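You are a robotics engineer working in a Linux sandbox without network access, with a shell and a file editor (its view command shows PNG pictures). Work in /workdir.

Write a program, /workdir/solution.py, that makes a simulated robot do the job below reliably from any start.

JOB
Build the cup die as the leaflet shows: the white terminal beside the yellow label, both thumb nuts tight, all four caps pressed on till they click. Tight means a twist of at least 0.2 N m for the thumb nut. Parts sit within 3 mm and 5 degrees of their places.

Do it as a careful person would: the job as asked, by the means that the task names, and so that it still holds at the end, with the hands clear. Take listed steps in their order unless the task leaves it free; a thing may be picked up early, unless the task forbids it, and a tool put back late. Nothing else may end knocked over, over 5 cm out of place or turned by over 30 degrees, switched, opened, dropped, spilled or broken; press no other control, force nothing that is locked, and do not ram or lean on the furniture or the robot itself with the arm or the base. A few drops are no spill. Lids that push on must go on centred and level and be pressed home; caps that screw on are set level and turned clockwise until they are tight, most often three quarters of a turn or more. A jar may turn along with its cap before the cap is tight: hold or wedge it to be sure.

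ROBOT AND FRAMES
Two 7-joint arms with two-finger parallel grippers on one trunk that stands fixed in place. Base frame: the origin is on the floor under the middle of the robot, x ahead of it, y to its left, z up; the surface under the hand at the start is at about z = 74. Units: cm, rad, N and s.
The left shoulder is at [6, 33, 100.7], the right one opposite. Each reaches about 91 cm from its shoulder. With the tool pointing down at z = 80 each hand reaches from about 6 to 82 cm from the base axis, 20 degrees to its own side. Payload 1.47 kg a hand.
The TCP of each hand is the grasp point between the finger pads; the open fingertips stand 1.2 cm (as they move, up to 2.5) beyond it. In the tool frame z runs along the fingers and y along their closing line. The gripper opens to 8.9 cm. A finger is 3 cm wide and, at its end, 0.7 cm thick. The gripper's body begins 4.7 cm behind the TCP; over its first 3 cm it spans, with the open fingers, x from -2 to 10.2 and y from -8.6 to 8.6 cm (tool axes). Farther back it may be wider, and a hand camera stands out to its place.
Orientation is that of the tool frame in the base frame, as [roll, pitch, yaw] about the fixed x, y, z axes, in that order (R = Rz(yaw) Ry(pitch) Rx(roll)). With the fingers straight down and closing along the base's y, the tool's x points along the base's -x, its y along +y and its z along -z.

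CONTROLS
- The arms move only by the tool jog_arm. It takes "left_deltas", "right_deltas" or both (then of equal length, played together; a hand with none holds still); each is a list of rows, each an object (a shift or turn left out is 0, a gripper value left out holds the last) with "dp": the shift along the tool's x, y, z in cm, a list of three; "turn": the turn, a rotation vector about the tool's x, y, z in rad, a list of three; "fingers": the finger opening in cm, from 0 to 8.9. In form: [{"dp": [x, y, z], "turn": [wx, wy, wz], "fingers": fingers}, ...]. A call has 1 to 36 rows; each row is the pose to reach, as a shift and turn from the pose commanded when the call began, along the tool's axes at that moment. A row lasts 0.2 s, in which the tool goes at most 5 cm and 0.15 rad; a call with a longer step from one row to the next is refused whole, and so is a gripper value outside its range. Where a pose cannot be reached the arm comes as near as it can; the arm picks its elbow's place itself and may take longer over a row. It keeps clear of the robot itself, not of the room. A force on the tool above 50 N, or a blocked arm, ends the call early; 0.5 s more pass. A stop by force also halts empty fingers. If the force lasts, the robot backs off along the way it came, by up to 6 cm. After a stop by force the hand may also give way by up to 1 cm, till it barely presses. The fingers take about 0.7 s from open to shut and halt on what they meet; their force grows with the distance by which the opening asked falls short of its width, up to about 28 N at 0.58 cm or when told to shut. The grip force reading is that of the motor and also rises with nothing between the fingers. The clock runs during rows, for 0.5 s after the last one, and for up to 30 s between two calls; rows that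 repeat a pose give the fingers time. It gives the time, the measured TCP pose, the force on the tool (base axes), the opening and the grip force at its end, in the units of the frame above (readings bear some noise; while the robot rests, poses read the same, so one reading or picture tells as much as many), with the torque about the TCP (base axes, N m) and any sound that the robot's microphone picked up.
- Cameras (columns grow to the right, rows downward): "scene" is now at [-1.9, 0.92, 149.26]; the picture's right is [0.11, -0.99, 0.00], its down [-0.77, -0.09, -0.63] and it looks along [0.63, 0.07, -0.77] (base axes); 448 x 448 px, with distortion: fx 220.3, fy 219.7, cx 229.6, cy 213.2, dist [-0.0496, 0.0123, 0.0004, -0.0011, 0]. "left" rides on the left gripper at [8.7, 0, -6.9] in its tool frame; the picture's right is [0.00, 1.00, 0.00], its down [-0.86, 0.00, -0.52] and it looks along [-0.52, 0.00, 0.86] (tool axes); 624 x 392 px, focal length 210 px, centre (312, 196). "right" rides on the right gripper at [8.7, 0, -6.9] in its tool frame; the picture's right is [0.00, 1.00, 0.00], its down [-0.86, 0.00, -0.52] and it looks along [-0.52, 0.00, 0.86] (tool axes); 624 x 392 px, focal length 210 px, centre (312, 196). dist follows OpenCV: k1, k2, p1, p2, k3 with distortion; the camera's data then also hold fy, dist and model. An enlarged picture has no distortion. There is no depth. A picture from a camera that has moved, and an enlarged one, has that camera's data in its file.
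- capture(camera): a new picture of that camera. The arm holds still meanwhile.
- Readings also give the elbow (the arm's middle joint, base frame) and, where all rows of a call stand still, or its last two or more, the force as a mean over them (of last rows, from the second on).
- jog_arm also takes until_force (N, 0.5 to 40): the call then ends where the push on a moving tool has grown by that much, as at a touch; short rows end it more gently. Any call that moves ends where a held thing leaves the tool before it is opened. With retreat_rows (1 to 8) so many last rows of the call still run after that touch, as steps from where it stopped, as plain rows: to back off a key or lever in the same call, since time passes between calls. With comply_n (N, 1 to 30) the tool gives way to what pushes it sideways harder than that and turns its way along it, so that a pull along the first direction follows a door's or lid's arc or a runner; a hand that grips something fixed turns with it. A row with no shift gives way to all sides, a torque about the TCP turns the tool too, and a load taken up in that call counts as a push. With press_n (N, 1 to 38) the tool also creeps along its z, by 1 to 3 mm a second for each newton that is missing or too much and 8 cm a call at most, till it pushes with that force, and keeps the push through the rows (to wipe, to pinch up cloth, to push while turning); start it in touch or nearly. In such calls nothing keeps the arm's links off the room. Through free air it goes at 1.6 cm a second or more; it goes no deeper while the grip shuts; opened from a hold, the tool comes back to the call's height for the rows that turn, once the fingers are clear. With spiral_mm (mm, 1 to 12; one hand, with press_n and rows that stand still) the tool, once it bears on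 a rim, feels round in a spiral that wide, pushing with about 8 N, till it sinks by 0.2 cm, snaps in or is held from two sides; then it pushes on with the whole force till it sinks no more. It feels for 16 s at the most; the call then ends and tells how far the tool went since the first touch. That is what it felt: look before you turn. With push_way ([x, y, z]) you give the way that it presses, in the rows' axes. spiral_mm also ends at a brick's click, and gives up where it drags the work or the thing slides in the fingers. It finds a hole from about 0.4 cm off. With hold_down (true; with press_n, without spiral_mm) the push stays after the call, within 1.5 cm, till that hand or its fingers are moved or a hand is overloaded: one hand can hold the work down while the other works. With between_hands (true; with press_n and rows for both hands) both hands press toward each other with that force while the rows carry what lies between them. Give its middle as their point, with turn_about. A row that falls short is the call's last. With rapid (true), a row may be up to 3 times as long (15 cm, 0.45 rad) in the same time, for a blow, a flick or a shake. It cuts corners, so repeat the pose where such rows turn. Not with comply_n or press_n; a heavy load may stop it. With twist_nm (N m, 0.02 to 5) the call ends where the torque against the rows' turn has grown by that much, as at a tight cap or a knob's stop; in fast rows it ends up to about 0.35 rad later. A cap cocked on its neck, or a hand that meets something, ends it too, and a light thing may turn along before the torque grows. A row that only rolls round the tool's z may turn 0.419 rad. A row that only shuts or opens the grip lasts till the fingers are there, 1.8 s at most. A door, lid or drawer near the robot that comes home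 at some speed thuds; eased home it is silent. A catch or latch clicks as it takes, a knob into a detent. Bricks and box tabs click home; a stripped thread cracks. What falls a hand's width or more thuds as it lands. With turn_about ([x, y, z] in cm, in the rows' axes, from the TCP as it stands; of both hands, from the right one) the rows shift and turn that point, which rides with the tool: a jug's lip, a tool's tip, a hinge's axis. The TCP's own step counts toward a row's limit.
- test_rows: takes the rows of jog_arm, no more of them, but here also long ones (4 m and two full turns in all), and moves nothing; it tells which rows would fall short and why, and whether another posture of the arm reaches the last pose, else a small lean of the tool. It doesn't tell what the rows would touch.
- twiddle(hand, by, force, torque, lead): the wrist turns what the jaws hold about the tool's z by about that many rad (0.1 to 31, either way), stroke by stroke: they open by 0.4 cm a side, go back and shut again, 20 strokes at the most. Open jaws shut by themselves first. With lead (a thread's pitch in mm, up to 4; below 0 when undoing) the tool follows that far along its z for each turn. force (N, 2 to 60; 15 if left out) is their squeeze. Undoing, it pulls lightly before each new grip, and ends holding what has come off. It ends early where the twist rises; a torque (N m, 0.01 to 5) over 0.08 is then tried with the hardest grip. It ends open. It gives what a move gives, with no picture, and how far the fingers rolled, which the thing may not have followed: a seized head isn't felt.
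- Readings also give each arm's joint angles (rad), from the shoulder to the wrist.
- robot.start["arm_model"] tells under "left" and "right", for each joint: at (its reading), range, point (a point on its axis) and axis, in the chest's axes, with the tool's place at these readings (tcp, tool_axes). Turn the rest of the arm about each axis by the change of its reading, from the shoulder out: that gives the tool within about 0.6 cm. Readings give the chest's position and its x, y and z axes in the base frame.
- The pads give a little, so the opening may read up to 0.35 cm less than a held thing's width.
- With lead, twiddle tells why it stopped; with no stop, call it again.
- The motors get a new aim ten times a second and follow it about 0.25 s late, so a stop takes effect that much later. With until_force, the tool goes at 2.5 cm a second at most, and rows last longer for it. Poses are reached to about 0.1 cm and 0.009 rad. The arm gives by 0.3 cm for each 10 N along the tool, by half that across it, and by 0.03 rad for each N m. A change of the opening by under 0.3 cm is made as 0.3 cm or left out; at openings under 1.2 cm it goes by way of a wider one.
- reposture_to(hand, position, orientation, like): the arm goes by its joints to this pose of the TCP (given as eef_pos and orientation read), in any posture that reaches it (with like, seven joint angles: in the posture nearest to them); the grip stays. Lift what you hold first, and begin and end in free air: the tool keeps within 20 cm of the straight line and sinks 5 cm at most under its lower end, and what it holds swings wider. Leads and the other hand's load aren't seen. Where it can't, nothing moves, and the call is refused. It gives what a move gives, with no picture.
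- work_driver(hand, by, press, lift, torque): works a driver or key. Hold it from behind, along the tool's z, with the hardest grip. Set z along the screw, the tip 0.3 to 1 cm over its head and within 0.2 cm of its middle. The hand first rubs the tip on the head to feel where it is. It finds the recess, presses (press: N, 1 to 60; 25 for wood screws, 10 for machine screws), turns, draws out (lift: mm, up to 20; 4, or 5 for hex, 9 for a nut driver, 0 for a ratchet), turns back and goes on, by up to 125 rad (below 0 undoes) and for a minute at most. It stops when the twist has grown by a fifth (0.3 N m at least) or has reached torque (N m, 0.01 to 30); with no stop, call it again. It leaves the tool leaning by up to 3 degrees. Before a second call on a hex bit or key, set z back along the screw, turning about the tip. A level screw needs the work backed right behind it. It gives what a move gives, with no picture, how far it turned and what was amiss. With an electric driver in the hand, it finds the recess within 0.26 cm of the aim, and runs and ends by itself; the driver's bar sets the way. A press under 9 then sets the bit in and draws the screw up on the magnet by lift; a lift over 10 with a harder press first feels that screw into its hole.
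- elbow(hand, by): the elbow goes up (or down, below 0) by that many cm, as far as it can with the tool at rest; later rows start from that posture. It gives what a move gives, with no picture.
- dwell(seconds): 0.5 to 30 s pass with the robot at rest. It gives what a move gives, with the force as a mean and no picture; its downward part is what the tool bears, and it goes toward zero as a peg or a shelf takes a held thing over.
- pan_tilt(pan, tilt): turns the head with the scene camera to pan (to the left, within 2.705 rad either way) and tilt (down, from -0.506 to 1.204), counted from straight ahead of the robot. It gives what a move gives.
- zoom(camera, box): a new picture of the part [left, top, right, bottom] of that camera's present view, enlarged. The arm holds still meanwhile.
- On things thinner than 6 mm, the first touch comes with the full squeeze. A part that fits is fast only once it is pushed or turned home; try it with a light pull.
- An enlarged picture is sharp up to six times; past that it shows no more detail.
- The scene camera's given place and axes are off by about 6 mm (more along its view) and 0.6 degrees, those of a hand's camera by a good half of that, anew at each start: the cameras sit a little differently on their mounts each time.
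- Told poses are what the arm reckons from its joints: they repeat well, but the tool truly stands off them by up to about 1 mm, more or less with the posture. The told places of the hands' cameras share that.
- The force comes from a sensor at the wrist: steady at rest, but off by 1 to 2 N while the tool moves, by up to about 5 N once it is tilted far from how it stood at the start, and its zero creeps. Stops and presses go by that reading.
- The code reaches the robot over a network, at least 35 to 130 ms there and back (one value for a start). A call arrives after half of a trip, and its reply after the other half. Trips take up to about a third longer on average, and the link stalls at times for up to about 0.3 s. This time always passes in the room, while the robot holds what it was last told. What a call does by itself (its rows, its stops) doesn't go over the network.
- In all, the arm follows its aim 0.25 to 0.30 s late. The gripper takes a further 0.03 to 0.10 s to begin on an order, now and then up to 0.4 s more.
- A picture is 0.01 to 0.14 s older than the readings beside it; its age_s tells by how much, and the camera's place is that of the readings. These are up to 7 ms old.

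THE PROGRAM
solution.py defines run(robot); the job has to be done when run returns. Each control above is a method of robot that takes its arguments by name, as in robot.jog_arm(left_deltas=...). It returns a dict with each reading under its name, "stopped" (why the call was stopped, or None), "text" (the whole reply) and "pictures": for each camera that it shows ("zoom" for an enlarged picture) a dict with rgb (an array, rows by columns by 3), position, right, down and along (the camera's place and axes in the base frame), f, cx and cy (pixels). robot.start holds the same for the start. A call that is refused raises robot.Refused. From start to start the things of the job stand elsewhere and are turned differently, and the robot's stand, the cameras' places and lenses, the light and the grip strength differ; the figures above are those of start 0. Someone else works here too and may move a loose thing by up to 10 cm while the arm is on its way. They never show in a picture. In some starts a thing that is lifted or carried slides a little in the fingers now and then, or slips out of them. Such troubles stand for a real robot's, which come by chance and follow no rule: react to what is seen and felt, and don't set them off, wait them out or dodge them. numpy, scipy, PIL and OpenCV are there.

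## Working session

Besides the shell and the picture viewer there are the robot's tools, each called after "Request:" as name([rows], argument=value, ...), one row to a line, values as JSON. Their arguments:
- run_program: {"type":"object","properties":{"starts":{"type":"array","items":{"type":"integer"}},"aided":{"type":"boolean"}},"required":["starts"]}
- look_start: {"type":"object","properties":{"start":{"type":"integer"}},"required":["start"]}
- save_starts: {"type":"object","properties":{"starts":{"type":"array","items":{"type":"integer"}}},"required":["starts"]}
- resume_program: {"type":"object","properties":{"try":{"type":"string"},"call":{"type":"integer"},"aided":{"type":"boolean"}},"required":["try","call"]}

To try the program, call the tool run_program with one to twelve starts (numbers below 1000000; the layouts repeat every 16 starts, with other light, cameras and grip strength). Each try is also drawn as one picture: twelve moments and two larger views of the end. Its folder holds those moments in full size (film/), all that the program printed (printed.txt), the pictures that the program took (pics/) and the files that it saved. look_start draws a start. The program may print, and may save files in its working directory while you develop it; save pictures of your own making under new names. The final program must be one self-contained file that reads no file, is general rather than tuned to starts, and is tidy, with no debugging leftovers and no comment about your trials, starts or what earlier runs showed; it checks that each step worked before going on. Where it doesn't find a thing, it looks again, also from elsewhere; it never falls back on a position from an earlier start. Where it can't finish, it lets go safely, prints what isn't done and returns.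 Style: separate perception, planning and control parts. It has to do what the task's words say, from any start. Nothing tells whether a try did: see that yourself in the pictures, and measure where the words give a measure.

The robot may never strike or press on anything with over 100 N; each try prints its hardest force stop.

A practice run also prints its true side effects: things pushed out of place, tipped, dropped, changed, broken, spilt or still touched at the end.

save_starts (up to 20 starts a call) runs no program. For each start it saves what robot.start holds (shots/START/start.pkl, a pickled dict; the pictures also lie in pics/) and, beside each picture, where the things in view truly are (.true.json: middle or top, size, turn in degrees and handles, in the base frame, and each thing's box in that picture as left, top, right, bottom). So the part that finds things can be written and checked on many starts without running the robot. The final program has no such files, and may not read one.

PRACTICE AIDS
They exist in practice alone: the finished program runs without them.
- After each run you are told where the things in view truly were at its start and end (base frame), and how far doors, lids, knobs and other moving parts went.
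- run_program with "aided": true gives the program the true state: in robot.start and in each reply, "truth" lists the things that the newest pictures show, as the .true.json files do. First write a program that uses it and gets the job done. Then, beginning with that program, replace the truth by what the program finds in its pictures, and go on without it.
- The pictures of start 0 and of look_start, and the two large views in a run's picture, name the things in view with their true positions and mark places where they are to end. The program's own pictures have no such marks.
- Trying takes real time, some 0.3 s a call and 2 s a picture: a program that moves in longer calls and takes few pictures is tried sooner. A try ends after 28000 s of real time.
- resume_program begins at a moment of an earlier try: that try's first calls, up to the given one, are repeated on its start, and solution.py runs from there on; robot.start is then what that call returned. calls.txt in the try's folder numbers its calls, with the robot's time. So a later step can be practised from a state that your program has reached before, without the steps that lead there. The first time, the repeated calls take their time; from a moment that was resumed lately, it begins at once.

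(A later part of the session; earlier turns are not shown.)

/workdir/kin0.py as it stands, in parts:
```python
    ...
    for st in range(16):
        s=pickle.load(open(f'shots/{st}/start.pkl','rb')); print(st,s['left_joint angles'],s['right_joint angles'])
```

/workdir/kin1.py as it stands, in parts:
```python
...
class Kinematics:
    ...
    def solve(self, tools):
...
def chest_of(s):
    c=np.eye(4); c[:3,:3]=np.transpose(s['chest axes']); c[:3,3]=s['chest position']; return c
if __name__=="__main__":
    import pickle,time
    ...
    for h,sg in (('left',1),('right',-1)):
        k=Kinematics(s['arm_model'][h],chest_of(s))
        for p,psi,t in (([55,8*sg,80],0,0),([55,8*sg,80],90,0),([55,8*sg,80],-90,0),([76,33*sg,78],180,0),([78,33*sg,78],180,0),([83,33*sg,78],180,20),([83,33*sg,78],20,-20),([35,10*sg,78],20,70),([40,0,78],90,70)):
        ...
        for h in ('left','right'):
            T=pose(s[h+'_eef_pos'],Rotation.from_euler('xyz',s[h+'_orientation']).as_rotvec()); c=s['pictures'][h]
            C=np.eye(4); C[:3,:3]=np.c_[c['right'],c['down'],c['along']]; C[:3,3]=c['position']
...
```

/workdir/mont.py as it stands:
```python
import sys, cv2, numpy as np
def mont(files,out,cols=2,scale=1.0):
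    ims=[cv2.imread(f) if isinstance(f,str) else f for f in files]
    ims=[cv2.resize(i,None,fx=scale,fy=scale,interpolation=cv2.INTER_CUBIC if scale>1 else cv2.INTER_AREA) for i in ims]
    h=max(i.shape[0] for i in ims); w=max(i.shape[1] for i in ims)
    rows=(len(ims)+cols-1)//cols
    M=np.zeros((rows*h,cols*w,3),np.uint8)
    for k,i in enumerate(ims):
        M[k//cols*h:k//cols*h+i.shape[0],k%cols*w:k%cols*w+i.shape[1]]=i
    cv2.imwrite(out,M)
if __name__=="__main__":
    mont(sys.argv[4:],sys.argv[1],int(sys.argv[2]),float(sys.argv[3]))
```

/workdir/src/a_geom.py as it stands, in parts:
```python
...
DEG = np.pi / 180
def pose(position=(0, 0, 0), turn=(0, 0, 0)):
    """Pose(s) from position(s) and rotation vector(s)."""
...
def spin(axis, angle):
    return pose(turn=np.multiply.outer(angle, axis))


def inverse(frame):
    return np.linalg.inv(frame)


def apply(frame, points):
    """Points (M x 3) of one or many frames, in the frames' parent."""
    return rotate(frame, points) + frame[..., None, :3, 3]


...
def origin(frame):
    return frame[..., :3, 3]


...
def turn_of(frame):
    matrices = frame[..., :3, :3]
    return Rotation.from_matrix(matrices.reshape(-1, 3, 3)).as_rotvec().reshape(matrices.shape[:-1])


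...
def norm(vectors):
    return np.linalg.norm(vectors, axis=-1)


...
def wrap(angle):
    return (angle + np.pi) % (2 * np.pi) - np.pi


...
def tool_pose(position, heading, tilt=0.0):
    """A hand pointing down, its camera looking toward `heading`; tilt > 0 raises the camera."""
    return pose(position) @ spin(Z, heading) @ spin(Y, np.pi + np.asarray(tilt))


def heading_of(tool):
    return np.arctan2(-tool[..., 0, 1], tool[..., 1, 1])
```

```bash
cd /workdir; cat > dev0.py <<'EOF'
import pickle, json, sys, time
exec(open('/workdir/kin1.py').read().split('if __name__')[0])
np.set_printoptions(precision=3,suppress=True,linewidth=170)
class Rec:
    """records every call and reply"""
    def __init__(s,robot): s._r=robot; s.start=robot.start; s.Refused=robot.Refused; s.log=[('start',{},robot.start)]
    def __getattr__(s,n):
        f=getattr(s._r,n)
        def g(**k):
            r=f(**k); s.log.append((n,k,r)); return r
        return g
    def save(s): pickle.dump(s.log,open('log.pkl','wb'))
def told(r,h): return pose(r[h+'_eef_pos'],Rotation.from_euler('xyz',r[h+'_orientation']).as_rotvec())
def campose(c):
    C=np.eye(4); C[:3,:3]=Rotation.from_matrix(np.c_[c['right'],c['down'],c['along']]).as_matrix(); C[:3,3]=c['position']; return C
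MOUNT=np.eye(4); MOUNT[:3,:3]=Rotation.from_matrix(np.c_[[0,1,0],[-.856,0,-.517],[-.517,0,.856]]).as_matrix(); MOUNT[:3,3]=[8.7,0,-6.9]
class B:
    def __init__(s,robot):
        s.r=Rec(robot); s.last=robot.start
        s.k={h:Kinematics(robot.start['arm_model'][h],chest_of(robot.start)) for h in('left','right')}
    def T(s,h): return told(s.last,h)
    def move(s,h,T,f=None,speed=4,short=False,**k):
        T0=s.T(h); q,ok,_=s.k[h].solve(T); q0=np.array(s.last[h+'_joint angles'])
        dpsi=wrap(heading_of(T)-heading_of(T0))
        if not short:
            want=-s.k[h].hand*(q[0,6]-q0[6]); dpsi+=2*np.pi*np.round((want-dpsi)/2/np.pi)
        swing=turn_of(inverse(T0)@spin(Z,-dpsi)@T); d=origin(T)-origin(T0)
        n=int(max(norm(d)/speed,(abs(dpsi)+norm(swing))/0.14))+1
        P=[]
        for t in np.arange(1,n+1)/n:
            F=spin(Z,t*dpsi)@T0@pose(turn=t*swing); F[:3,3]=origin(T0)+t*d; P.append(F)
        ref=T0
        for i in range(0,n,20):
            rows=[{"dp":origin(inverse(ref)@F).tolist(),"turn":turn_of(inverse(ref)@F).tolist()} for F in P[i:i+20]]
            if f is not None:
                rows+= [dict(rows[-1]) for _ in range(4)]
                for r in rows: r['fingers']=f
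            s.last=s.r.jog_arm(**{h+'_deltas':rows},**k); ref=P[min(i+19,n-1)]
            if s.last['stopped']: break
        T1=s.T(h)
        print('move',h,origin(T),'err',origin(T1)-origin(T),turn_of(T1@inverse(T)),s.last['stopped'],s.last[h+'_joint angles'],q[0,6].round(2),ok,s.last['time'],s.last[h+'_force'])
        return s.last
    def home(s,h,T):
        q,ok,_=s.k[h].solve(T)
        s.last=s.r.reposture_to(hand=h,position=origin(T).tolist(),orientation=Rotation.from_matrix(T[:3,:3]).as_euler('xyz').tolist(),like=q[0].tolist())
        T1=s.T(h); print('repost',h,origin(T1)-origin(T),turn_of(T1@inverse(T)),q[0],s.last[h+'_joint angles'],s.last['time'])
    def zoom(s,h,P,half):
        c=apply(inverse(s.T(h)@MOUNT),[P])[0]; u=312+210*c[0]/c[2]; v=196+210*c[1]/c[2]
        w=min(312,max(52,210*half/c[2])); hh=w*392/624; u=np.clip(u,w,624-w); v=np.clip(v,hh,392-hh)
        r=s.r.zoom(camera=h,box=[float(u-w),float(v-hh),float(u+w),float(v+hh)]); z=r['pictures']['zoom']
        z['tool']=s.T(h); z['hand']=h; z['width']=s.last[h+'_gripper_width']; z['at']=np.array(P)
        M=inverse(s.T(h))@campose(z); print('   zoom',len(s.r.log)-1,round(z['f']),origin(M),turn_of(inverse(MOUNT)@M))
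        return z
    def look(s,h,P,dist,psi,tilt=0,half=None,**k):
        T=tool_pose([0,0,0],psi*DEG,tilt*DEG); C=T@MOUNT
        T[:3,3]=np.array(P)-dist*C[:3,2]-origin(C)
        s.move(h,T,**k)
        if half: return s.zoom(h,P,half)
EOF
cat > solution.py <<'EOF'
exec(open('/workdir/dev0.py').read())
def run(robot):
    b=B(robot)
    try: go(b)
    finally: b.r.save()
def go(b):
    b.home('right',tool_pose([35,-45,105],0))
    b.home('left',tool_pose([45,15,105],0))
    D=np.array([55,8,78.])
    for psi,tilt,dist in ((0,0,30),(45,15,32),(90,0,32),(180,15,32),(225,0,32),(270,10,32)):
        b.look('left',D,dist,psi,tilt,19)
        for dy in (-10.3,10.3): b.zoom('left',D+[0,dy,1.5],6.5)
    for P,hf in (([64.8,22.4,78.7],8),([59.4,36,76],12),([68.7,46,77],12),([40,31.1,75],13)):
        for psi,tilt in ((270,-5),(200,15),(90,0),(20,-10)): b.look('left',P,28,psi,tilt,hf)
    b.home('left',tool_pose([35,45,105],20*DEG))
    for P,hf in (([49.5,-22.5,76],3),([49.5,-17,76],3),([57.5,-22,76],3),([57.5,-16.5,76],3),([65.5,-4.7,75.7],5),([66,-13.5,77.5],5),([73.5,-14.5,80.7],10)):
        for psi,tilt in ((-10,-15),(-90,5)): b.look('right',P,26,psi,tilt,hf)
    for psi,tilt in ((0,0),(-50,-10)): b.look('right',[74.5,8,76],34,psi,tilt,18); b.zoom('right',[85,8,88],30)
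    b.look('right',[60,8,76],45,0,0); b.zoom('right',[60,8,76],60)
    # the gripper seen by the other hand
    G=np.array([48,12,98.])
    b.move('right',tool_pose([40,-30,108],0))
    b.move('left',tool_pose(G,0))
    b.look('right',G+[0,0,5],35,90,-50,20)
    b.move('left',tool_pose(G,90*DEG)); b.zoom('right',G+[0,0,5],20)
    for f in (8.9,7,5,3.5,2,0):
        b.move('left',tool_pose(G,90*DEG),f); b.zoom('right',G+[0,0,3],12); print(b.last['left_gripper_width'],b.last['left_finger_force'])
EOF
```

```text
(no output)
```

Request:
run_program(starts=[0], aided=true)

```text
start 0: the program ran to its end; ended at 210 s after 124 calls; force stops 0; side effects: none; picture: runs/005_start0/film.png
truly, at the start (base frame, cm): insulating plate middle [40.0, 31.1, 75.1], turned -17.0 degrees; heater plate middle [59.4, 36.0, 75.8], turned -90.0 degrees; cavity block middle [68.7, 46.0, 76.3], turned 79.0 degrees; punch plate middle [74.5, 8.0, 75.8], turned -90.0 degrees; ejector plug middle [43.1, -7.2, 75.0], turned 165.0 degrees; cup punch middle [64.8, 22.4, 78.7], turned 134.0 degrees; draw ring middle [65.5, 3.5, 75.7], turned -90.0 degrees; guide pillar middle [73.5, -14.5, 80.7], turned -90.0 degrees; rubber spring middle [66.0, -13.5, 77.5], turned -90.0 degrees; ejector plug middle [49.5, -17.0, 76.2], turned -90.0 degrees; cup punch middle [65.5, 11.5, 78.7], turned -90.0 degrees; draw ring middle [65.5, -4.7, 75.7], turned -90.0 degrees; guide pillar middle [73.5, -21.5, 80.7], turned -90.0 degrees; rubber spring middle [75.9, -26.3, 77.5], turned -176.0 degrees; thumb nut middle [49.5, -22.5, 76.0], turned 90.0 degrees; punch cap middle [60.0, -9.6, 76.0], turned 60.0 degrees
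truly, at the end (base frame, cm): insulating plate middle [40.0, 31.1, 75.1], turned -17.0 degrees; heater plate middle [59.4, 36.0, 75.8], turned -90.0 degrees; cavity block middle [68.7, 46.0, 76.3], turned 79.0 degrees; punch plate middle [74.5, 8.0, 75.8], turned -90.0 degrees; ejector plug middle [43.1, -7.2, 75.0], turned 165.0 degrees; cup punch middle [64.8, 22.4, 78.7], turned 134.0 degrees; draw ring middle [65.5, 3.5, 75.7], turned -90.0 degrees; guide pillar middle [73.5, -14.5, 80.7], turned -90.0 degrees; rubber spring middle [66.0, -13.5, 77.5], turned -90.0 degrees; ejector plug middle [49.5, -17.0, 76.2], turned -90.0 degrees; cup punch middle [65.5, 11.5, 78.7], turned -90.0 degrees; draw ring middle [65.5, -4.7, 75.7], turned -90.0 degrees; guide pillar middle [73.5, -21.5, 80.7], turned -90.0 degrees; rubber spring middle [75.9, -26.3, 77.5], turned -176.0 degrees; thumb nut middle [49.5, -22.5, 76.0], turned 90.0 degrees; punch cap middle [60.0, -9.6, 76.0], turned 60.0 degrees
91 -6.935] [-0.     0.003 -0.002]
move right [ 45.435   8.    107.62 ] err [ 0.005 -0.03   0.05 ] [-0.004  0.004  0.004] None [0.901, 0.344, -0.126, 1.286, 0.042, 1.52, -2.365] -2.34 [ True] 172.0 [0.7, 0.0, -0.2]
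   zoom 103 234 [ 8.638 -0.004 -6.886] [-0.001  0.003 -0.003]
move right [ 40. -30. 108.] err [-0.13  0.07 -0.17] [ 0.004 -0.002 -0.002] None [0.646, -0.527, -0.419, 2.164, -0.204, 1.466, -2.84] -3.05 [ True] 174.8 [0.2, -0.6, -0.3]
move left [48. 12. 98.] err [0.06 0.   0.08] [ 0.002 -0.002 -0.002] None [0.726, -0.007, -0.262, 2.009, -0.005, 1.138, -2.677] -2.68 [ True] 186.5 [0.3, 0.2, -0.2]
move right [ 48.    -11.704 110.626] err [-0.07   0.014  0.024] [ 0.    -0.     0.001] None [0.208, -0.19, -0.101, 2.066, 0.894, 1.292, 1.401] 1.39 [ True] 195.9 [-2.3, -2.6, -0.1]
   zoom 110 546 [ 8.701 -0.093 -6.968] [ 0.     0.001 -0.   ]
move left [48. 12. 98.] err [ 0.01  0.03 -0.04] [-0.002 -0.002  0.004] None [0.686, -0.009, -0.222, 2.014, -0.002, 1.133, -1.103] -1.11 [ True] 199.2 [0.4, 0.5, -0.4]
   zoom 112 546 [ 8.729 -0.058 -6.952] [-0.001 -0.001 -0.   ]
move left [48. 12. 98.] err [-0.01  0.02 -0.05] [-0.002 -0.002  0.002] None [0.688, -0.009, -0.222, 2.016, -0.002, 1.133, -1.105] -1.11 [ True] 201.0 [0.1, 0.6, -0.2]
   zoom 114 918 [ 8.723 -0.068 -6.945] [-0.001 -0.001 -0.   ]
8.9 0.1
move left [48. 12. 98.] err [-0.01 -0.03  0.07] [-0.002 -0.002 -0.007] None [0.688, -0.01, -0.222, 2.014, -0.002, 1.136, -1.114] -1.11 [ True] 202.8 [0.0, 0.3, -0.4]
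   zoom 116 918 [ 8.729 -0.068 -6.952] [-0.001 -0.001 -0.   ]
7.01 0.0
move left [48. 12. 98.] err [ 0.09  0.02 -0.02] [0.007 0.007 0.002] None [0.686, 0.002, -0.222, 2.0, -0.002, 1.15, -1.105] -1.11 [ True] 204.6 [0.3, 0.4, -0.5]
   zoom 118 918 [ 8.723 -0.068 -6.945] [-0.001 -0.001 -0.   ]
4.99 0.1
move left [48. 12. 98.] err [-0.01 -0.07  0.05] [-0.002 -0.002  0.002] None [0.686, -0.009, -0.222, 2.014, -0.002, 1.134, -1.103] -1.11 [ True] 206.4 [0.1, 0.5, -0.3]
   zoom 120 918 [ 8.723 -0.068 -6.945] [-0.001 -0.001 -0.   ]
3.49 0.0
move left [48. 12. 98.] err [-0.02  0.05 -0.09] [-0.002 -0.002  0.002] None [0.686, -0.01, -0.222, 2.018, -0.002, 1.133, -1.105] -1.11 [ True] 208.2 [0.3, 0.4, -0.2]
   zoom 122 918 [ 8.729 -0.068 -6.952] [-0.001 -0.001 -0.   ]
1.98 0.0
move left [48. 12. 98.] err [-0.01  0.03  0.04] [-0.002 -0.002  0.002] None [0.686, -0.01, -0.222, 2.016, -0.002, 1.134, -1.105] -1.11 [ True] 210.0 [0.1, 0.3, -0.4]
   zoom 124 918 [ 8.715 -0.068 -6.951] [-0.001 -0.001 -0.   ]
0.0 22.9
```

```bash
cd /workdir; grep -v '^   zoom' runs/005_start0/printed.txt | cut -c1-190 | head -32; grep '^   zoom' runs/005_start0/printed.txt | awk 'NR%4==0' | head -12; P=runs/005_start0/pics; python3 mont.py v/a.png 3 1 $P/1[12]*zoom.png $P/101*zoom.png
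```

```text
repost right [ 0.04  0.   -0.01] [ 0.    -0.002 -0.006] [-0.393 -0.567  0.     2.319 -0.     1.39   2.749] [-0.426, -0.569, 0.024, 2.321, 0.014, 1.388, 2.74] 6.6
repost left [ 0.05 -0.03  0.05] [-0.002 -0.001 -0.001] [ 0.432 -0.169  0.     1.984  0.     1.326 -2.71 ] [0.435, -0.169, -0.002, 1.984, 0.002, 1.325, -2.71] 8.2
move left [48.19  8.   96.78] err [-0.07  0.02 -0.05] [0.002 0.004 0.   ] None [0.482, 0.072, 0.056, 1.955, -0.005, 1.121, -2.602] -2.61 [ True] 9.5 [0.2, 0.3, 0.0]
move left [53.393  6.393 99.824] err [ 0.057 -0.013 -0.004] [ 0.    -0.002  0.001] None [0.414, 0.305, -0.005, 1.562, 0.248, 1.375, -2.009] -2.01 [ True] 12.2 [-0.4, 0.1, 0.1]
move left [55.     0.156 98.492] err [ 0.03   0.054 -0.002] [ 0.     0.004 -0.   ] None [0.642, 0.407, -0.068, 1.454, 0.03, 1.285, -1.0] -0.98 [ True] 14.9 [0.0, 0.1, -0.4]
move left [57.273  8.    99.824] err [-0.103 -0.03   0.056] [ 0.002 -0.002 -0.002] None [0.737, 0.15, -0.257, 1.847, -0.106, 0.918, 0.541] 0.57 [ True] 18.8 [0.2, -0.2, -0.1]
move left [60.546 13.546 98.492] err [-0.006 -0.026  0.008] [-0.003  0.001  0.004] None [0.672, 0.391, -0.412, 1.513, 0.164, 1.271, 1.028] 1.13 [ True] 21.4 [0.2, 0.3, 0.1]
move left [55.    12.166 99.542] err [ 0.04   0.074 -0.062] [-0.002 -0.008 -0.001] None [0.904, 0.281, -0.504, 1.642, -0.03, 1.316, 1.99] 2.08 [ True] 23.9 [0.2, 0.0, -0.1]
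move left [64.8   29.641 95.199] err [ 0.    -0.001 -0.049] [ 0.003  0.007 -0.002] None [0.438, 0.468, -0.525, 1.525, 0.332, 1.232, 1.414] 1.56 [ True] 26.2 [0.3, 0.4, -0.6]
move left [65.892 22.797 96.681] err [-0.002 -0.027  0.019] [-0.002  0.001 -0.   ] None [0.565, 0.325, -0.405, 1.728, -0.007, 0.888, 0.546] 0.66 [ True] 29.4 [-0.3, 0.5, 0.0]
move left [64.8   16.624 95.768] err [-0.01   0.036  0.052] [ 0.     0.001 -0.003] None [0.291, 0.492, -0.028, 1.401, 0.014, 1.248, -1.311] -1.3 [ True] 33.5 [0.1, 0.4, -0.1]
move left [56.67  19.441 94.505] err [-0.01  -0.011 -0.015] [-0.    -0.004  0.003] None [0.197, 0.105, 0.105, 2.025, -0.152, 0.878, -2.4] -2.41 [ True] 36.3 [0.3, 0.3, -0.1]
move left [59.4   43.241 92.499] err [-0.06  -0.011 -0.099] [ 0.001 -0.002  0.003] None [0.215, 0.328, -0.496, 1.785, 0.267, 1.1, 1.19] 1.3 [ True] 44.4 [-0.2, 0.2, -0.8]
move left [60.492 36.397 93.981] err [ 0.018 -0.077  0.079] [0.004 0.001 0.001] None [0.3, 0.124, -0.346, 2.059, -0.065, 0.719, 0.354] 0.39 [ True] 47.6 [0.2, 0.0, -0.1]
move left [59.4   30.224 93.068] err [-0.01   0.046  0.052] [-0.005  0.002 -0.003] None [0.208, 0.25, -0.175, 1.836, 0.054, 1.063, -1.562] -1.52 [ True] 51.6 [0.3, 0.1, 0.1]
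move left [51.27  33.041 91.805] err [ 0.     0.009 -0.025] [ 0.004 -0.     0.   ] None [0.169, -0.103, -0.145, 2.353, -0.124, 0.731, -2.681] -2.71 [ True] 54.5 [0.4, 0.1, -0.1]
move left [68.7   53.241 93.499] err [-0.1   -0.011  0.011] [-0.004 -0.002  0.   ] None [-0.037, 0.817, -0.567, 1.033, 0.49, 1.436, 1.033] 1.21 [ True] 62.5 [0.1, -0.2, -0.1]
move left [69.792 46.397 94.981] err [ 0.038 -0.027 -0.021] [ 0.005 -0.002 -0.003] None [0.195, 0.487, -0.482, 1.578, 0.234, 0.871, 0.009] 0.18 [ True] 65.7 [0.7, 0.1, -0.2]
move left [68.7   40.224 94.068] err [0.    0.016 0.052] [-0.002  0.002  0.002] None [-0.058, 0.588, -0.082, 1.302, 0.049, 1.253, -1.712] -1.69 [ True] 69.7 [-0.1, 0.1, 0.1]
move left [60.57  43.041 92.805] err [ 0.03  -0.031  0.005] [-0.002 -0.     0.   ] None [-0.239, 0.202, 0.07, 1.957, -0.059, 0.812, -2.925] -2.94 [ True] 72.7 [0.1, -0.5, -0.2]
move left [40.    38.341 91.499] err [-0.01   0.039 -0.039] [ 0.     0.    -0.002] None [-0.169, -0.349, -0.035, 2.546, 0.089, 0.963, 1.316] 1.31 [ True] 80.7 [-0.1, 0.1, -0.1]
move left [41.092 31.497 92.981] err [-0.002 -0.037  0.029] [0.003 0.001 0.006] None [0.08, -0.538, 0.017, 2.721, -0.161, 0.728, 0.557] 0.56 [ True] 83.8 [-0.1, 0.2, 0.0]
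move left [40.    25.324 92.068] err [ 0.06  -0.014  0.032] [-0.002  0.002 -0.007] None [0.63, -0.382, -0.389, 2.529, -0.169, 0.976, -1.218] -1.35 [ True] 87.9 [0.1, 0.6, -0.2]
move left [31.87  28.141 90.805] err [-0.12  -0.061 -0.075] [-0.006 -0.003  0.   ] None [0.689, -0.92, -0.438, 2.908, -0.539, 1.031, -2.135] -2.47 [ True] 90.7 [0.1, 0.1, -0.4]
repost left [-0.03  0.04 -0.01] [-0.     0.002  0.001] [-0.392 -0.566  0.     2.318  0.     1.39   3.098] [-0.497, -0.569, 0.079, 2.32, 0.044, 1.391, 3.053] 97.5
move right [ 41.075 -21.015  89.605] err [-0.155  0.035 -0.035] [-0.    -0.     0.005] None [0.916, -0.436, -0.545, 2.686, -0.585, 0.689, -2.154] -2.4 [ True] 108.9 [-0.2, 0.2, 0.0]
move right [ 49.5   -19.115  91.711] err [ 0.08  -0.045  0.039] [-0.003  0.006 -0.001] None [0.855, 0.003, -0.583, 2.192, 0.103, 0.93, -1.358] -1.36 [ True] 112.3 [0.0, -0.5, -0.3]
move right [ 41.075 -15.515  89.605] err [-0.015  0.025 -0.015] [ 0.003 -0.005  0.003] None [0.997, -0.316, -0.475, 2.608, -0.513, 0.674, -2.059] -2.23 [ True] 115.7 [-0.5, 0.6, -0.1]
move right [ 49.5   -13.615  91.711] err [ 0.02  -0.025 -0.041] [-0.     0.006 -0.005] None [0.897, 0.066, -0.52, 2.131, 0.145, 0.929, -1.272] -1.24 [ True] 119.2 [-0.1, -0.3, -0.6]
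move right [ 49.075 -20.515  89.605] err [-0.015  0.025  0.005] [ 0.003 -0.004  0.004] None [0.916, -0.133, -0.6, 2.456, -0.356, 0.586, -2.382] -2.47 [ True] 122.6 [-0.5, 0.1, -0.2]
move right [ 57.5   -18.615  91.711] err [ 0.06  -0.075 -0.061] [-0.001  0.004 -0.004] None [0.831, 0.309, -0.653, 1.873, 0.316, 1.028, -1.529] -1.38 [ True] 126.0 [0.0, -0.6, -0.2]
move right [ 49.075 -15.015  89.605] err [-0.065  0.005  0.015] [-0.005 -0.006  0.002] None [0.939, -0.051, -0.496, 2.379, -0.318, 0.611, -2.286] -2.32 [ True] 129.4 [-0.1, 0.2, -0.4]
   zoom 8 525 [ 8.602 -0.003 -7.004] [-0.    -0.001 -0.   ]
   zoom 13 1216 [ 8.65  -0.016 -7.04 ] [ 0.001 -0.001  0.001]
   zoom 18 1260 [ 8.744 -0.074 -6.98 ] [-0.     0.002 -0.002]
   zoom 24 525 [ 8.713  0.092 -7.045] [ 0.    -0.002  0.   ]
   zoom 30 1092 [ 8.761 -0.022 -7.014] [ 0.     0.001 -0.002]
   zoom 39 730 [ 8.756 -0.028 -6.98 ] [-0.001  0.    -0.002]
   zoom 48 728 [ 8.75  -0.014 -6.992] [-0.     0.    -0.002]
   zoom 57 672 [ 8.767 -0.047 -6.977] [-0.001  0.001 -0.001]
   zoom 68 1260 [ 8.639  0.017 -6.9  ] [-0.002  0.002 -0.001]
   zoom 76 1259 [ 8.634  0.047 -6.894] [-0.001  0.001 -0.001]
   zoom 84 1260 [ 8.566  0.025 -6.942] [-0.001  0.002 -0.   ]
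   zoom 92 793 [ 8.601  0.043 -6.908] [ 0.    -0.001 -0.002]
```

View /workdir/v/a.png

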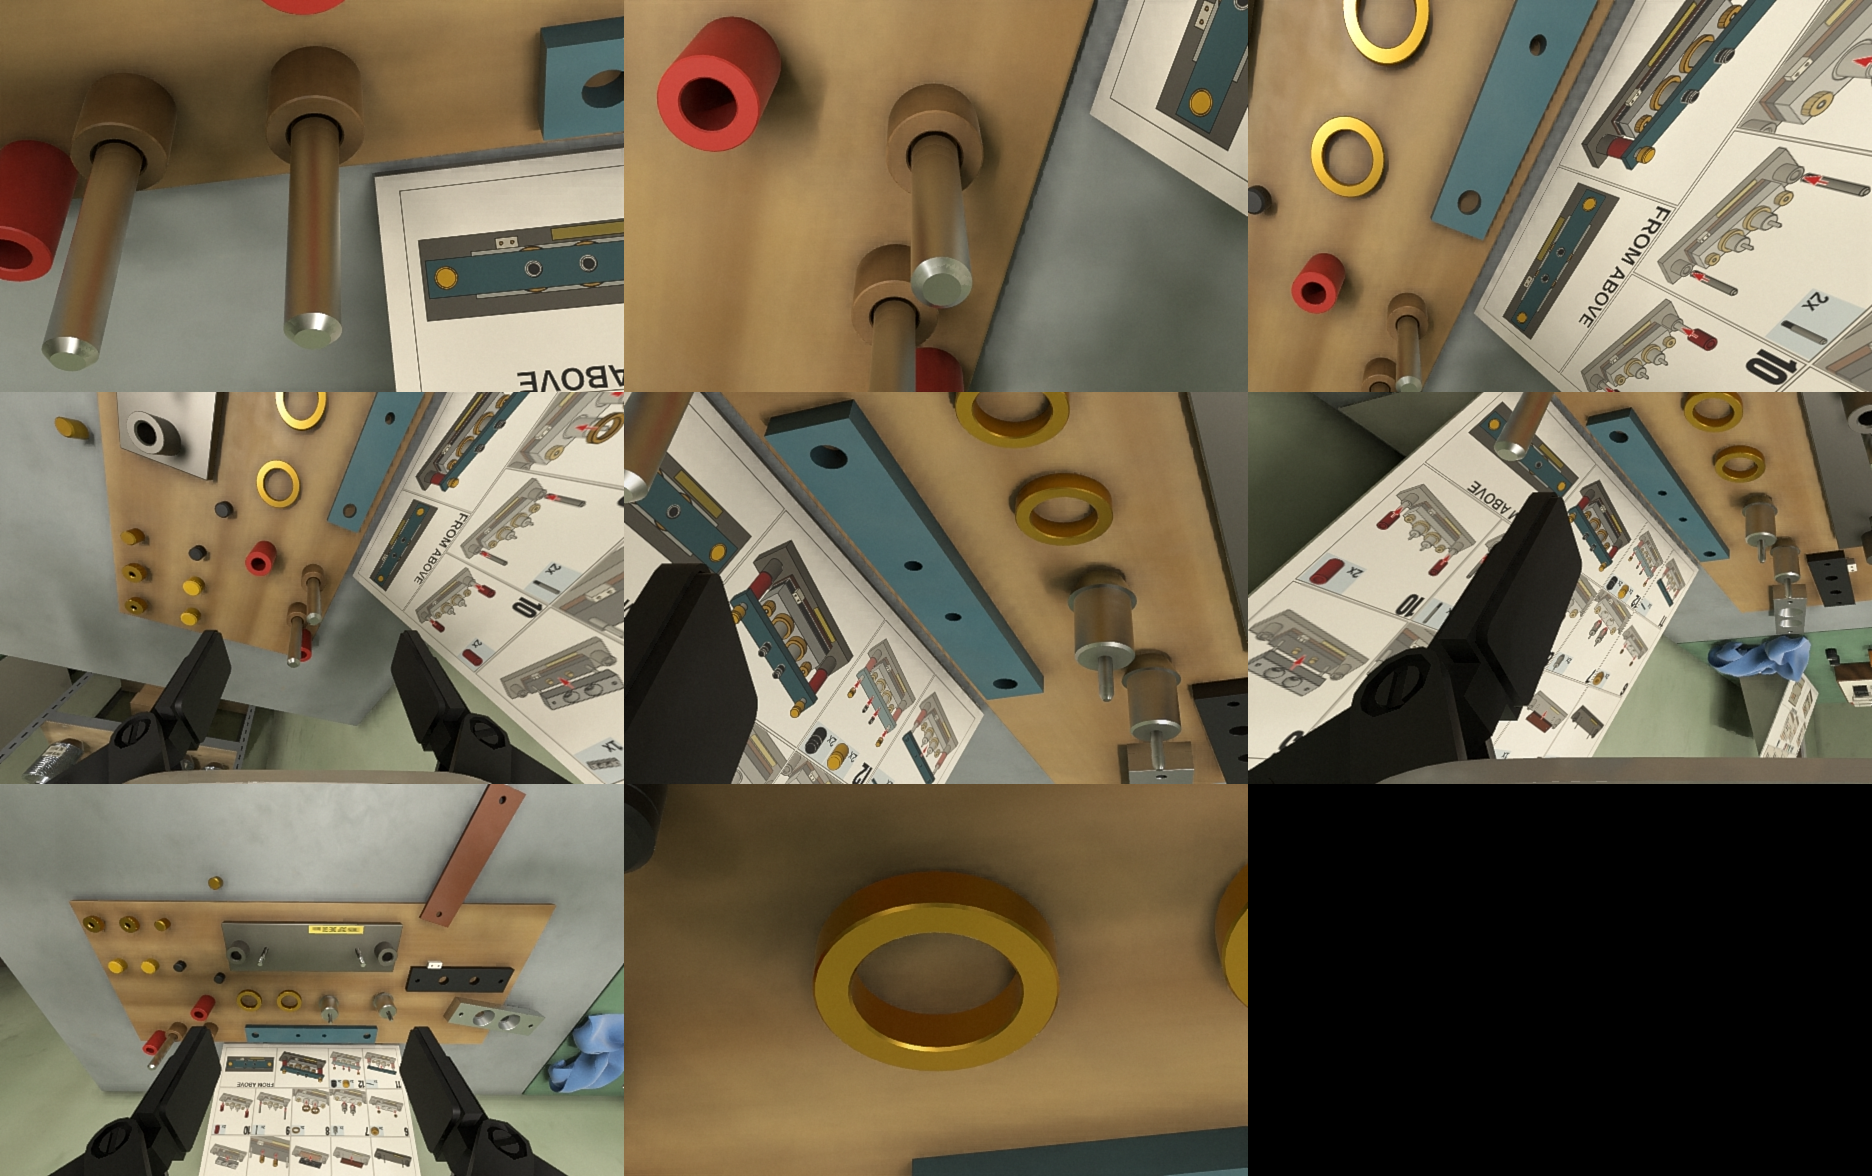

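```bash
cd /workdir; python3 - <<'EOF'
import pickle,cv2
from mont import mont
L=pickle.load(open('runs/005_start0/log.pkl','rb'))
ims=[L[i][2]['pictures']['zoom']['rgb'][...,::-1].copy() for i in (110,112,114,118,120,124)]
mont(ims,'v/a.png',3,1)
EOF
```

```text
(no output)
```

View /workdir/v/a.png

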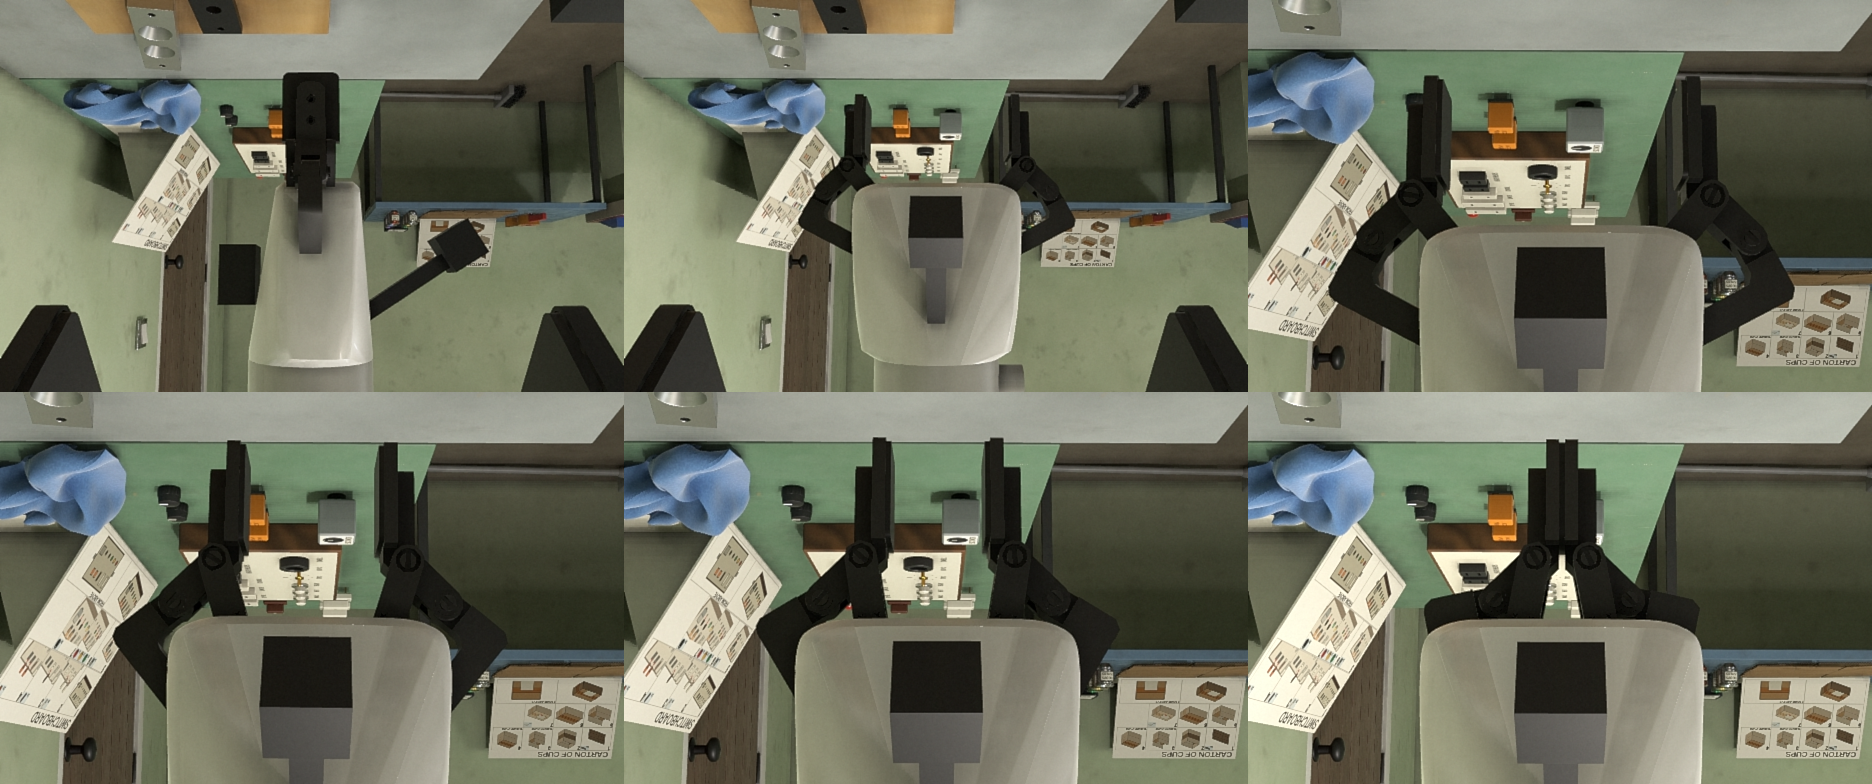

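```bash
cd /workdir; cat > ortho.py <<'EOF'
exec(open('/workdir/dev0.py').read())
def ortho(c,F,ax,ay,xr,yr,s=30,C=None,step=1):
    """image on the plane of frame F spanned by axes ax, ay (indices)"""
    C=campose(c) if C is None else C
    u=np.arange(xr[0],xr[1],1/s); v=np.arange(yr[0],yr[1],1/s); U,V=np.meshgrid(u,v)
    P=np.zeros(U.shape+(3,)); P[...,ax]=U; P[...,ay]=V
    q=apply(inverse(C)@F,P.reshape(-1,3)).reshape(P.shape)
    im=cv2.remap(np.ascontiguousarray(c['rgb'][...,::-1]),(c['f']*q[...,0]/q[...,2]+c['cx']-.5).astype('f'),(c['f']*q[...,1]/q[...,2]+c['cy']-.5).astype('f'),cv2.INTER_CUBIC)
    im=(255*(im/255.)**.7).astype(np.uint8); o=im.copy()
    for g in np.arange(np.ceil(xr[0]/step)*step,xr[1],step):
        x=int(round((g-xr[0])*s)); cv2.line(o,(x,0),(x,9999),(0,255,255),1); cv2.putText(im,'%g'%g,(x+1,10),0,.33,(0,0,255))
    for g in np.arange(np.ceil(yr[0]/step)*step,yr[1],step):
        y=int(round((g-yr[0])*s)); cv2.line(o,(0,y),(9999,y),(0,255,255),1); cv2.putText(im,'%g'%g,(0,y-1),0,.33,(0,0,255))
    return cv2.addWeighted(im,.8,o,.2,0)
EOF
python3 - <<'EOF'
exec(open('/workdir/ortho.py').read())
from mont import mont
L=pickle.load(open('runs/005_start0/log.pkl','rb'))
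ims=[ortho(L[110][2]['pictures']['zoom'],told(L[109][2],'left'),0,2,(-8,13),(-17,4))]
for i in (114,116,118,122,124):
    ims.append(ortho(L[i][2]['pictures']['zoom'],told(L[i-1][2],'left'),1,2,(-10,10),(-9,4)))
mont(ims[:1]+ims[1:3],'v/a.png',3,1); 
import cv2
a=cv2.imread('v/a.png'); mont(ims[3:],'v/b.png',3,1); b=cv2.imread('v/b.png'); M=np.zeros((a.shape[0]+b.shape[0],a.shape[1],3),np.uint8); M[:a.shape[0]]=a; M[a.shape[0]:,:b.shape[1]]=b; cv2.imwrite('v/a.png',M)
EOF
```

```text
(no output)
```

View /workdir/v/a.png

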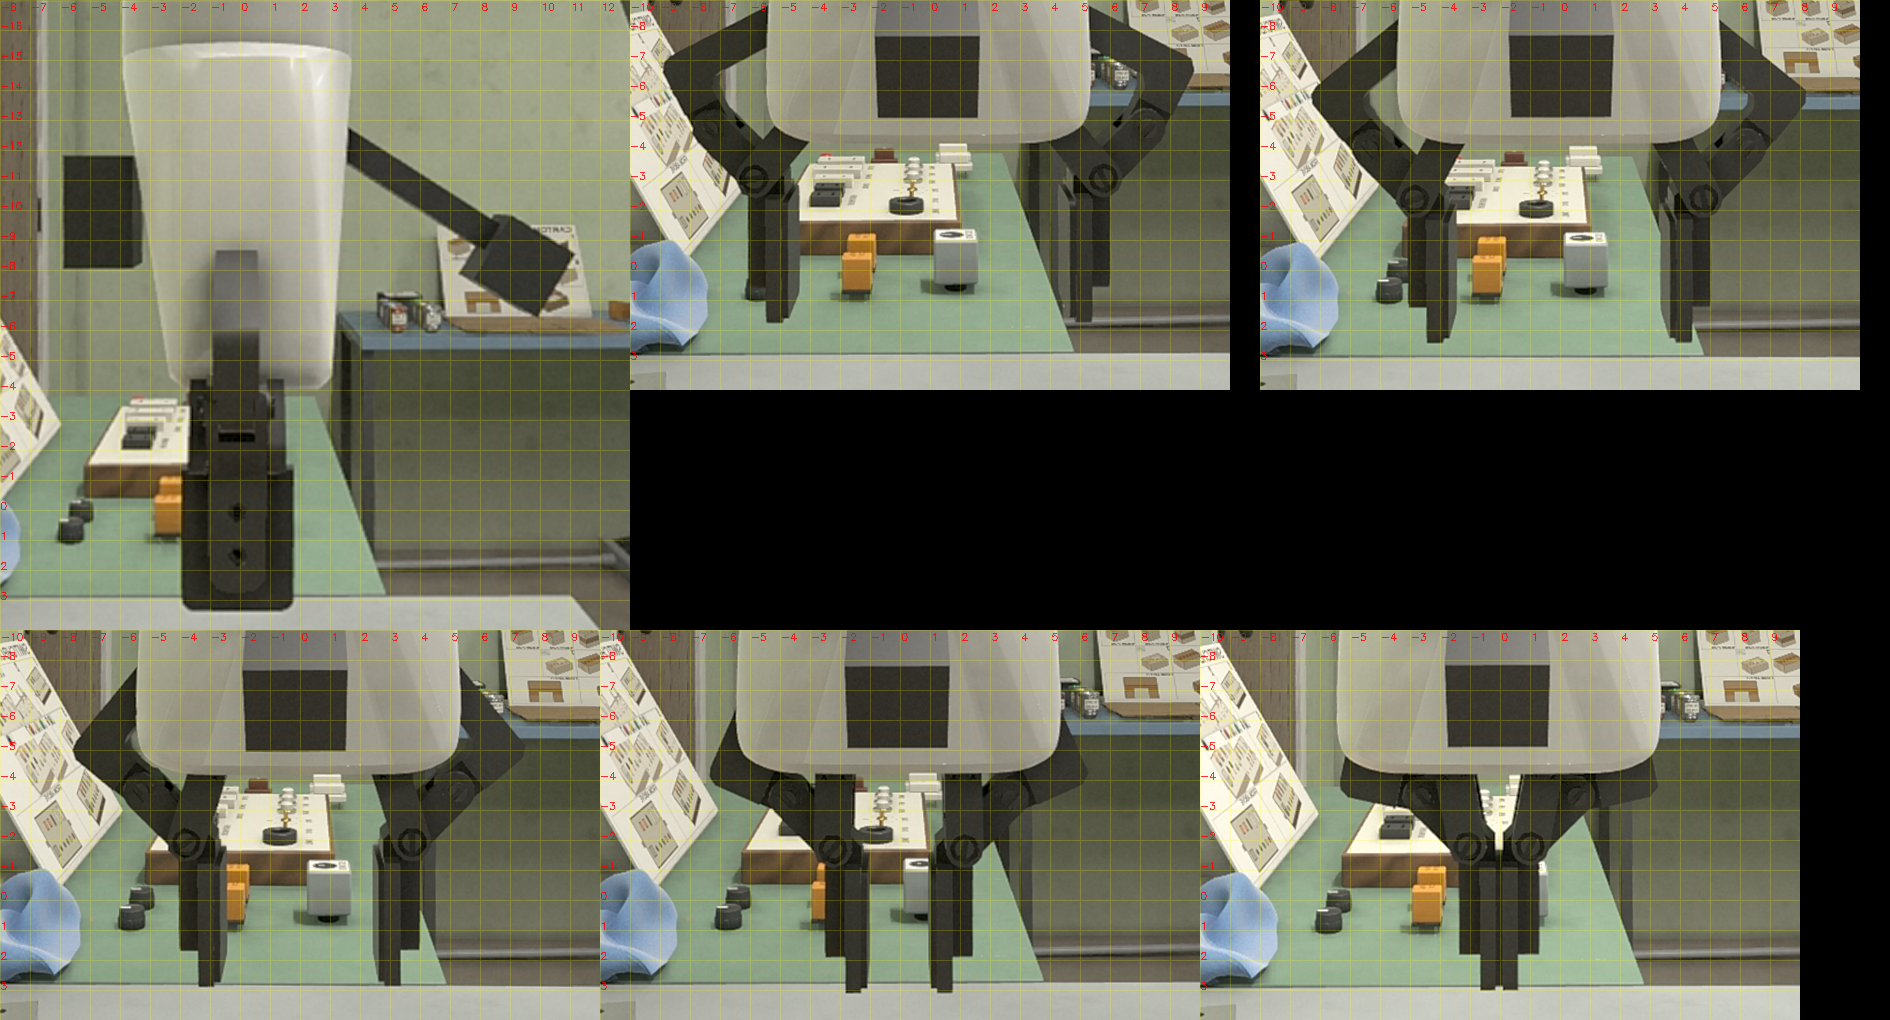

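```bash
cd /workdir
python3 - <<'EOF'
exec(open('/workdir/ortho.py').read())
from mont import mont
L=pickle.load(open('runs/005_start0/log.pkl','rb'))
Zs=[(i,l[2]['pictures']['zoom']) for i,l in enumerate(L) if l[0]=='zoom']
print([(i,z['at'].tolist()) for i,z in Zs if i in (4,5,6,28,37,46,55,66,70,74,78,82,86,90)]); print([i for i,z in Zs])
g=lambda i:L[i][2]['pictures']['zoom']
def near(P): return [z for i,z in Zs if norm(z['at']-P)<.1]
a=ortho(near([55,8,78])[0],pose([55,8,76.6]),1,0,(-17,17),(-7,7),50)
b=ortho(near([59.4,36,76])[3],pose([59.4,36,76.4]),1,0,(-11,11),(-5,4),40)
c=ortho(near([68.7,46,77])[3],pose([68.7,46,77.4])@spin(Z,-11*DEG),1,0,(-11,11),(-4,5),40)
d=ortho(near([64.8,22.4,78.7])[3],pose([64.8,22.4,75.2])@spin(Z,20*DEG)@spin(X,np.pi),1,2,(-4,4),(-10,3),45)
e=ortho(near([55,18.3,79.5])[0],pose([55,8,75.2])@spin(X,np.pi),1,2,(-16,-5),(-10,3),45)
f=ortho(near([74.5,8,76])[0],pose([74.5,8,76.4]),1,0,(-16,0),(-5,8),45)
M=np.zeros((700+360+585,1760,3),np.uint8); M[:700,:1700]=a; M[700:1060,:880]=b; M[700:1060,880:]=c; M[1060:,:360]=d; M[1060:,360:855]=e; M[1060:,855:855+720]=f
cv2.imwrite('v/a.png',M)
EOF
```

```text
[(4, [55.0, 8.0, 78.0]), (5, [55.0, -2.3000000000000007, 79.5]), (6, [55.0, 18.3, 79.5]), (28, [64.8, 22.4, 78.7]), (37, [59.4, 36.0, 76.0]), (46, [68.7, 46.0, 77.0]), (55, [40.0, 31.1, 75.0]), (66, [49.5, -22.5, 76.0]), (70, [49.5, -17.0, 76.0]), (74, [57.5, -22.0, 76.0]), (78, [57.5, -16.5, 76.0]), (82, [65.5, -4.7, 75.7]), (86, [66.0, -13.5, 77.5]), (90, [73.5, -14.5, 80.7])]
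[4, 5, 6, 8, 9, 10, 12, 13, 14, 16, 17, 18, 20, 21, 22, 24, 25, 26, 28, 30, 32, 34, 37, 39, 41, 43, 46, 48, 50, 52, 55, 57, 59, 61, 66, 68, 70, 72, 74, 76, 78, 80, 82, 84, 86, 88, 90, 92, 94, 95, 99, 100, 103, 110, 112, 114, 116, 118, 120, 122, 124]
```

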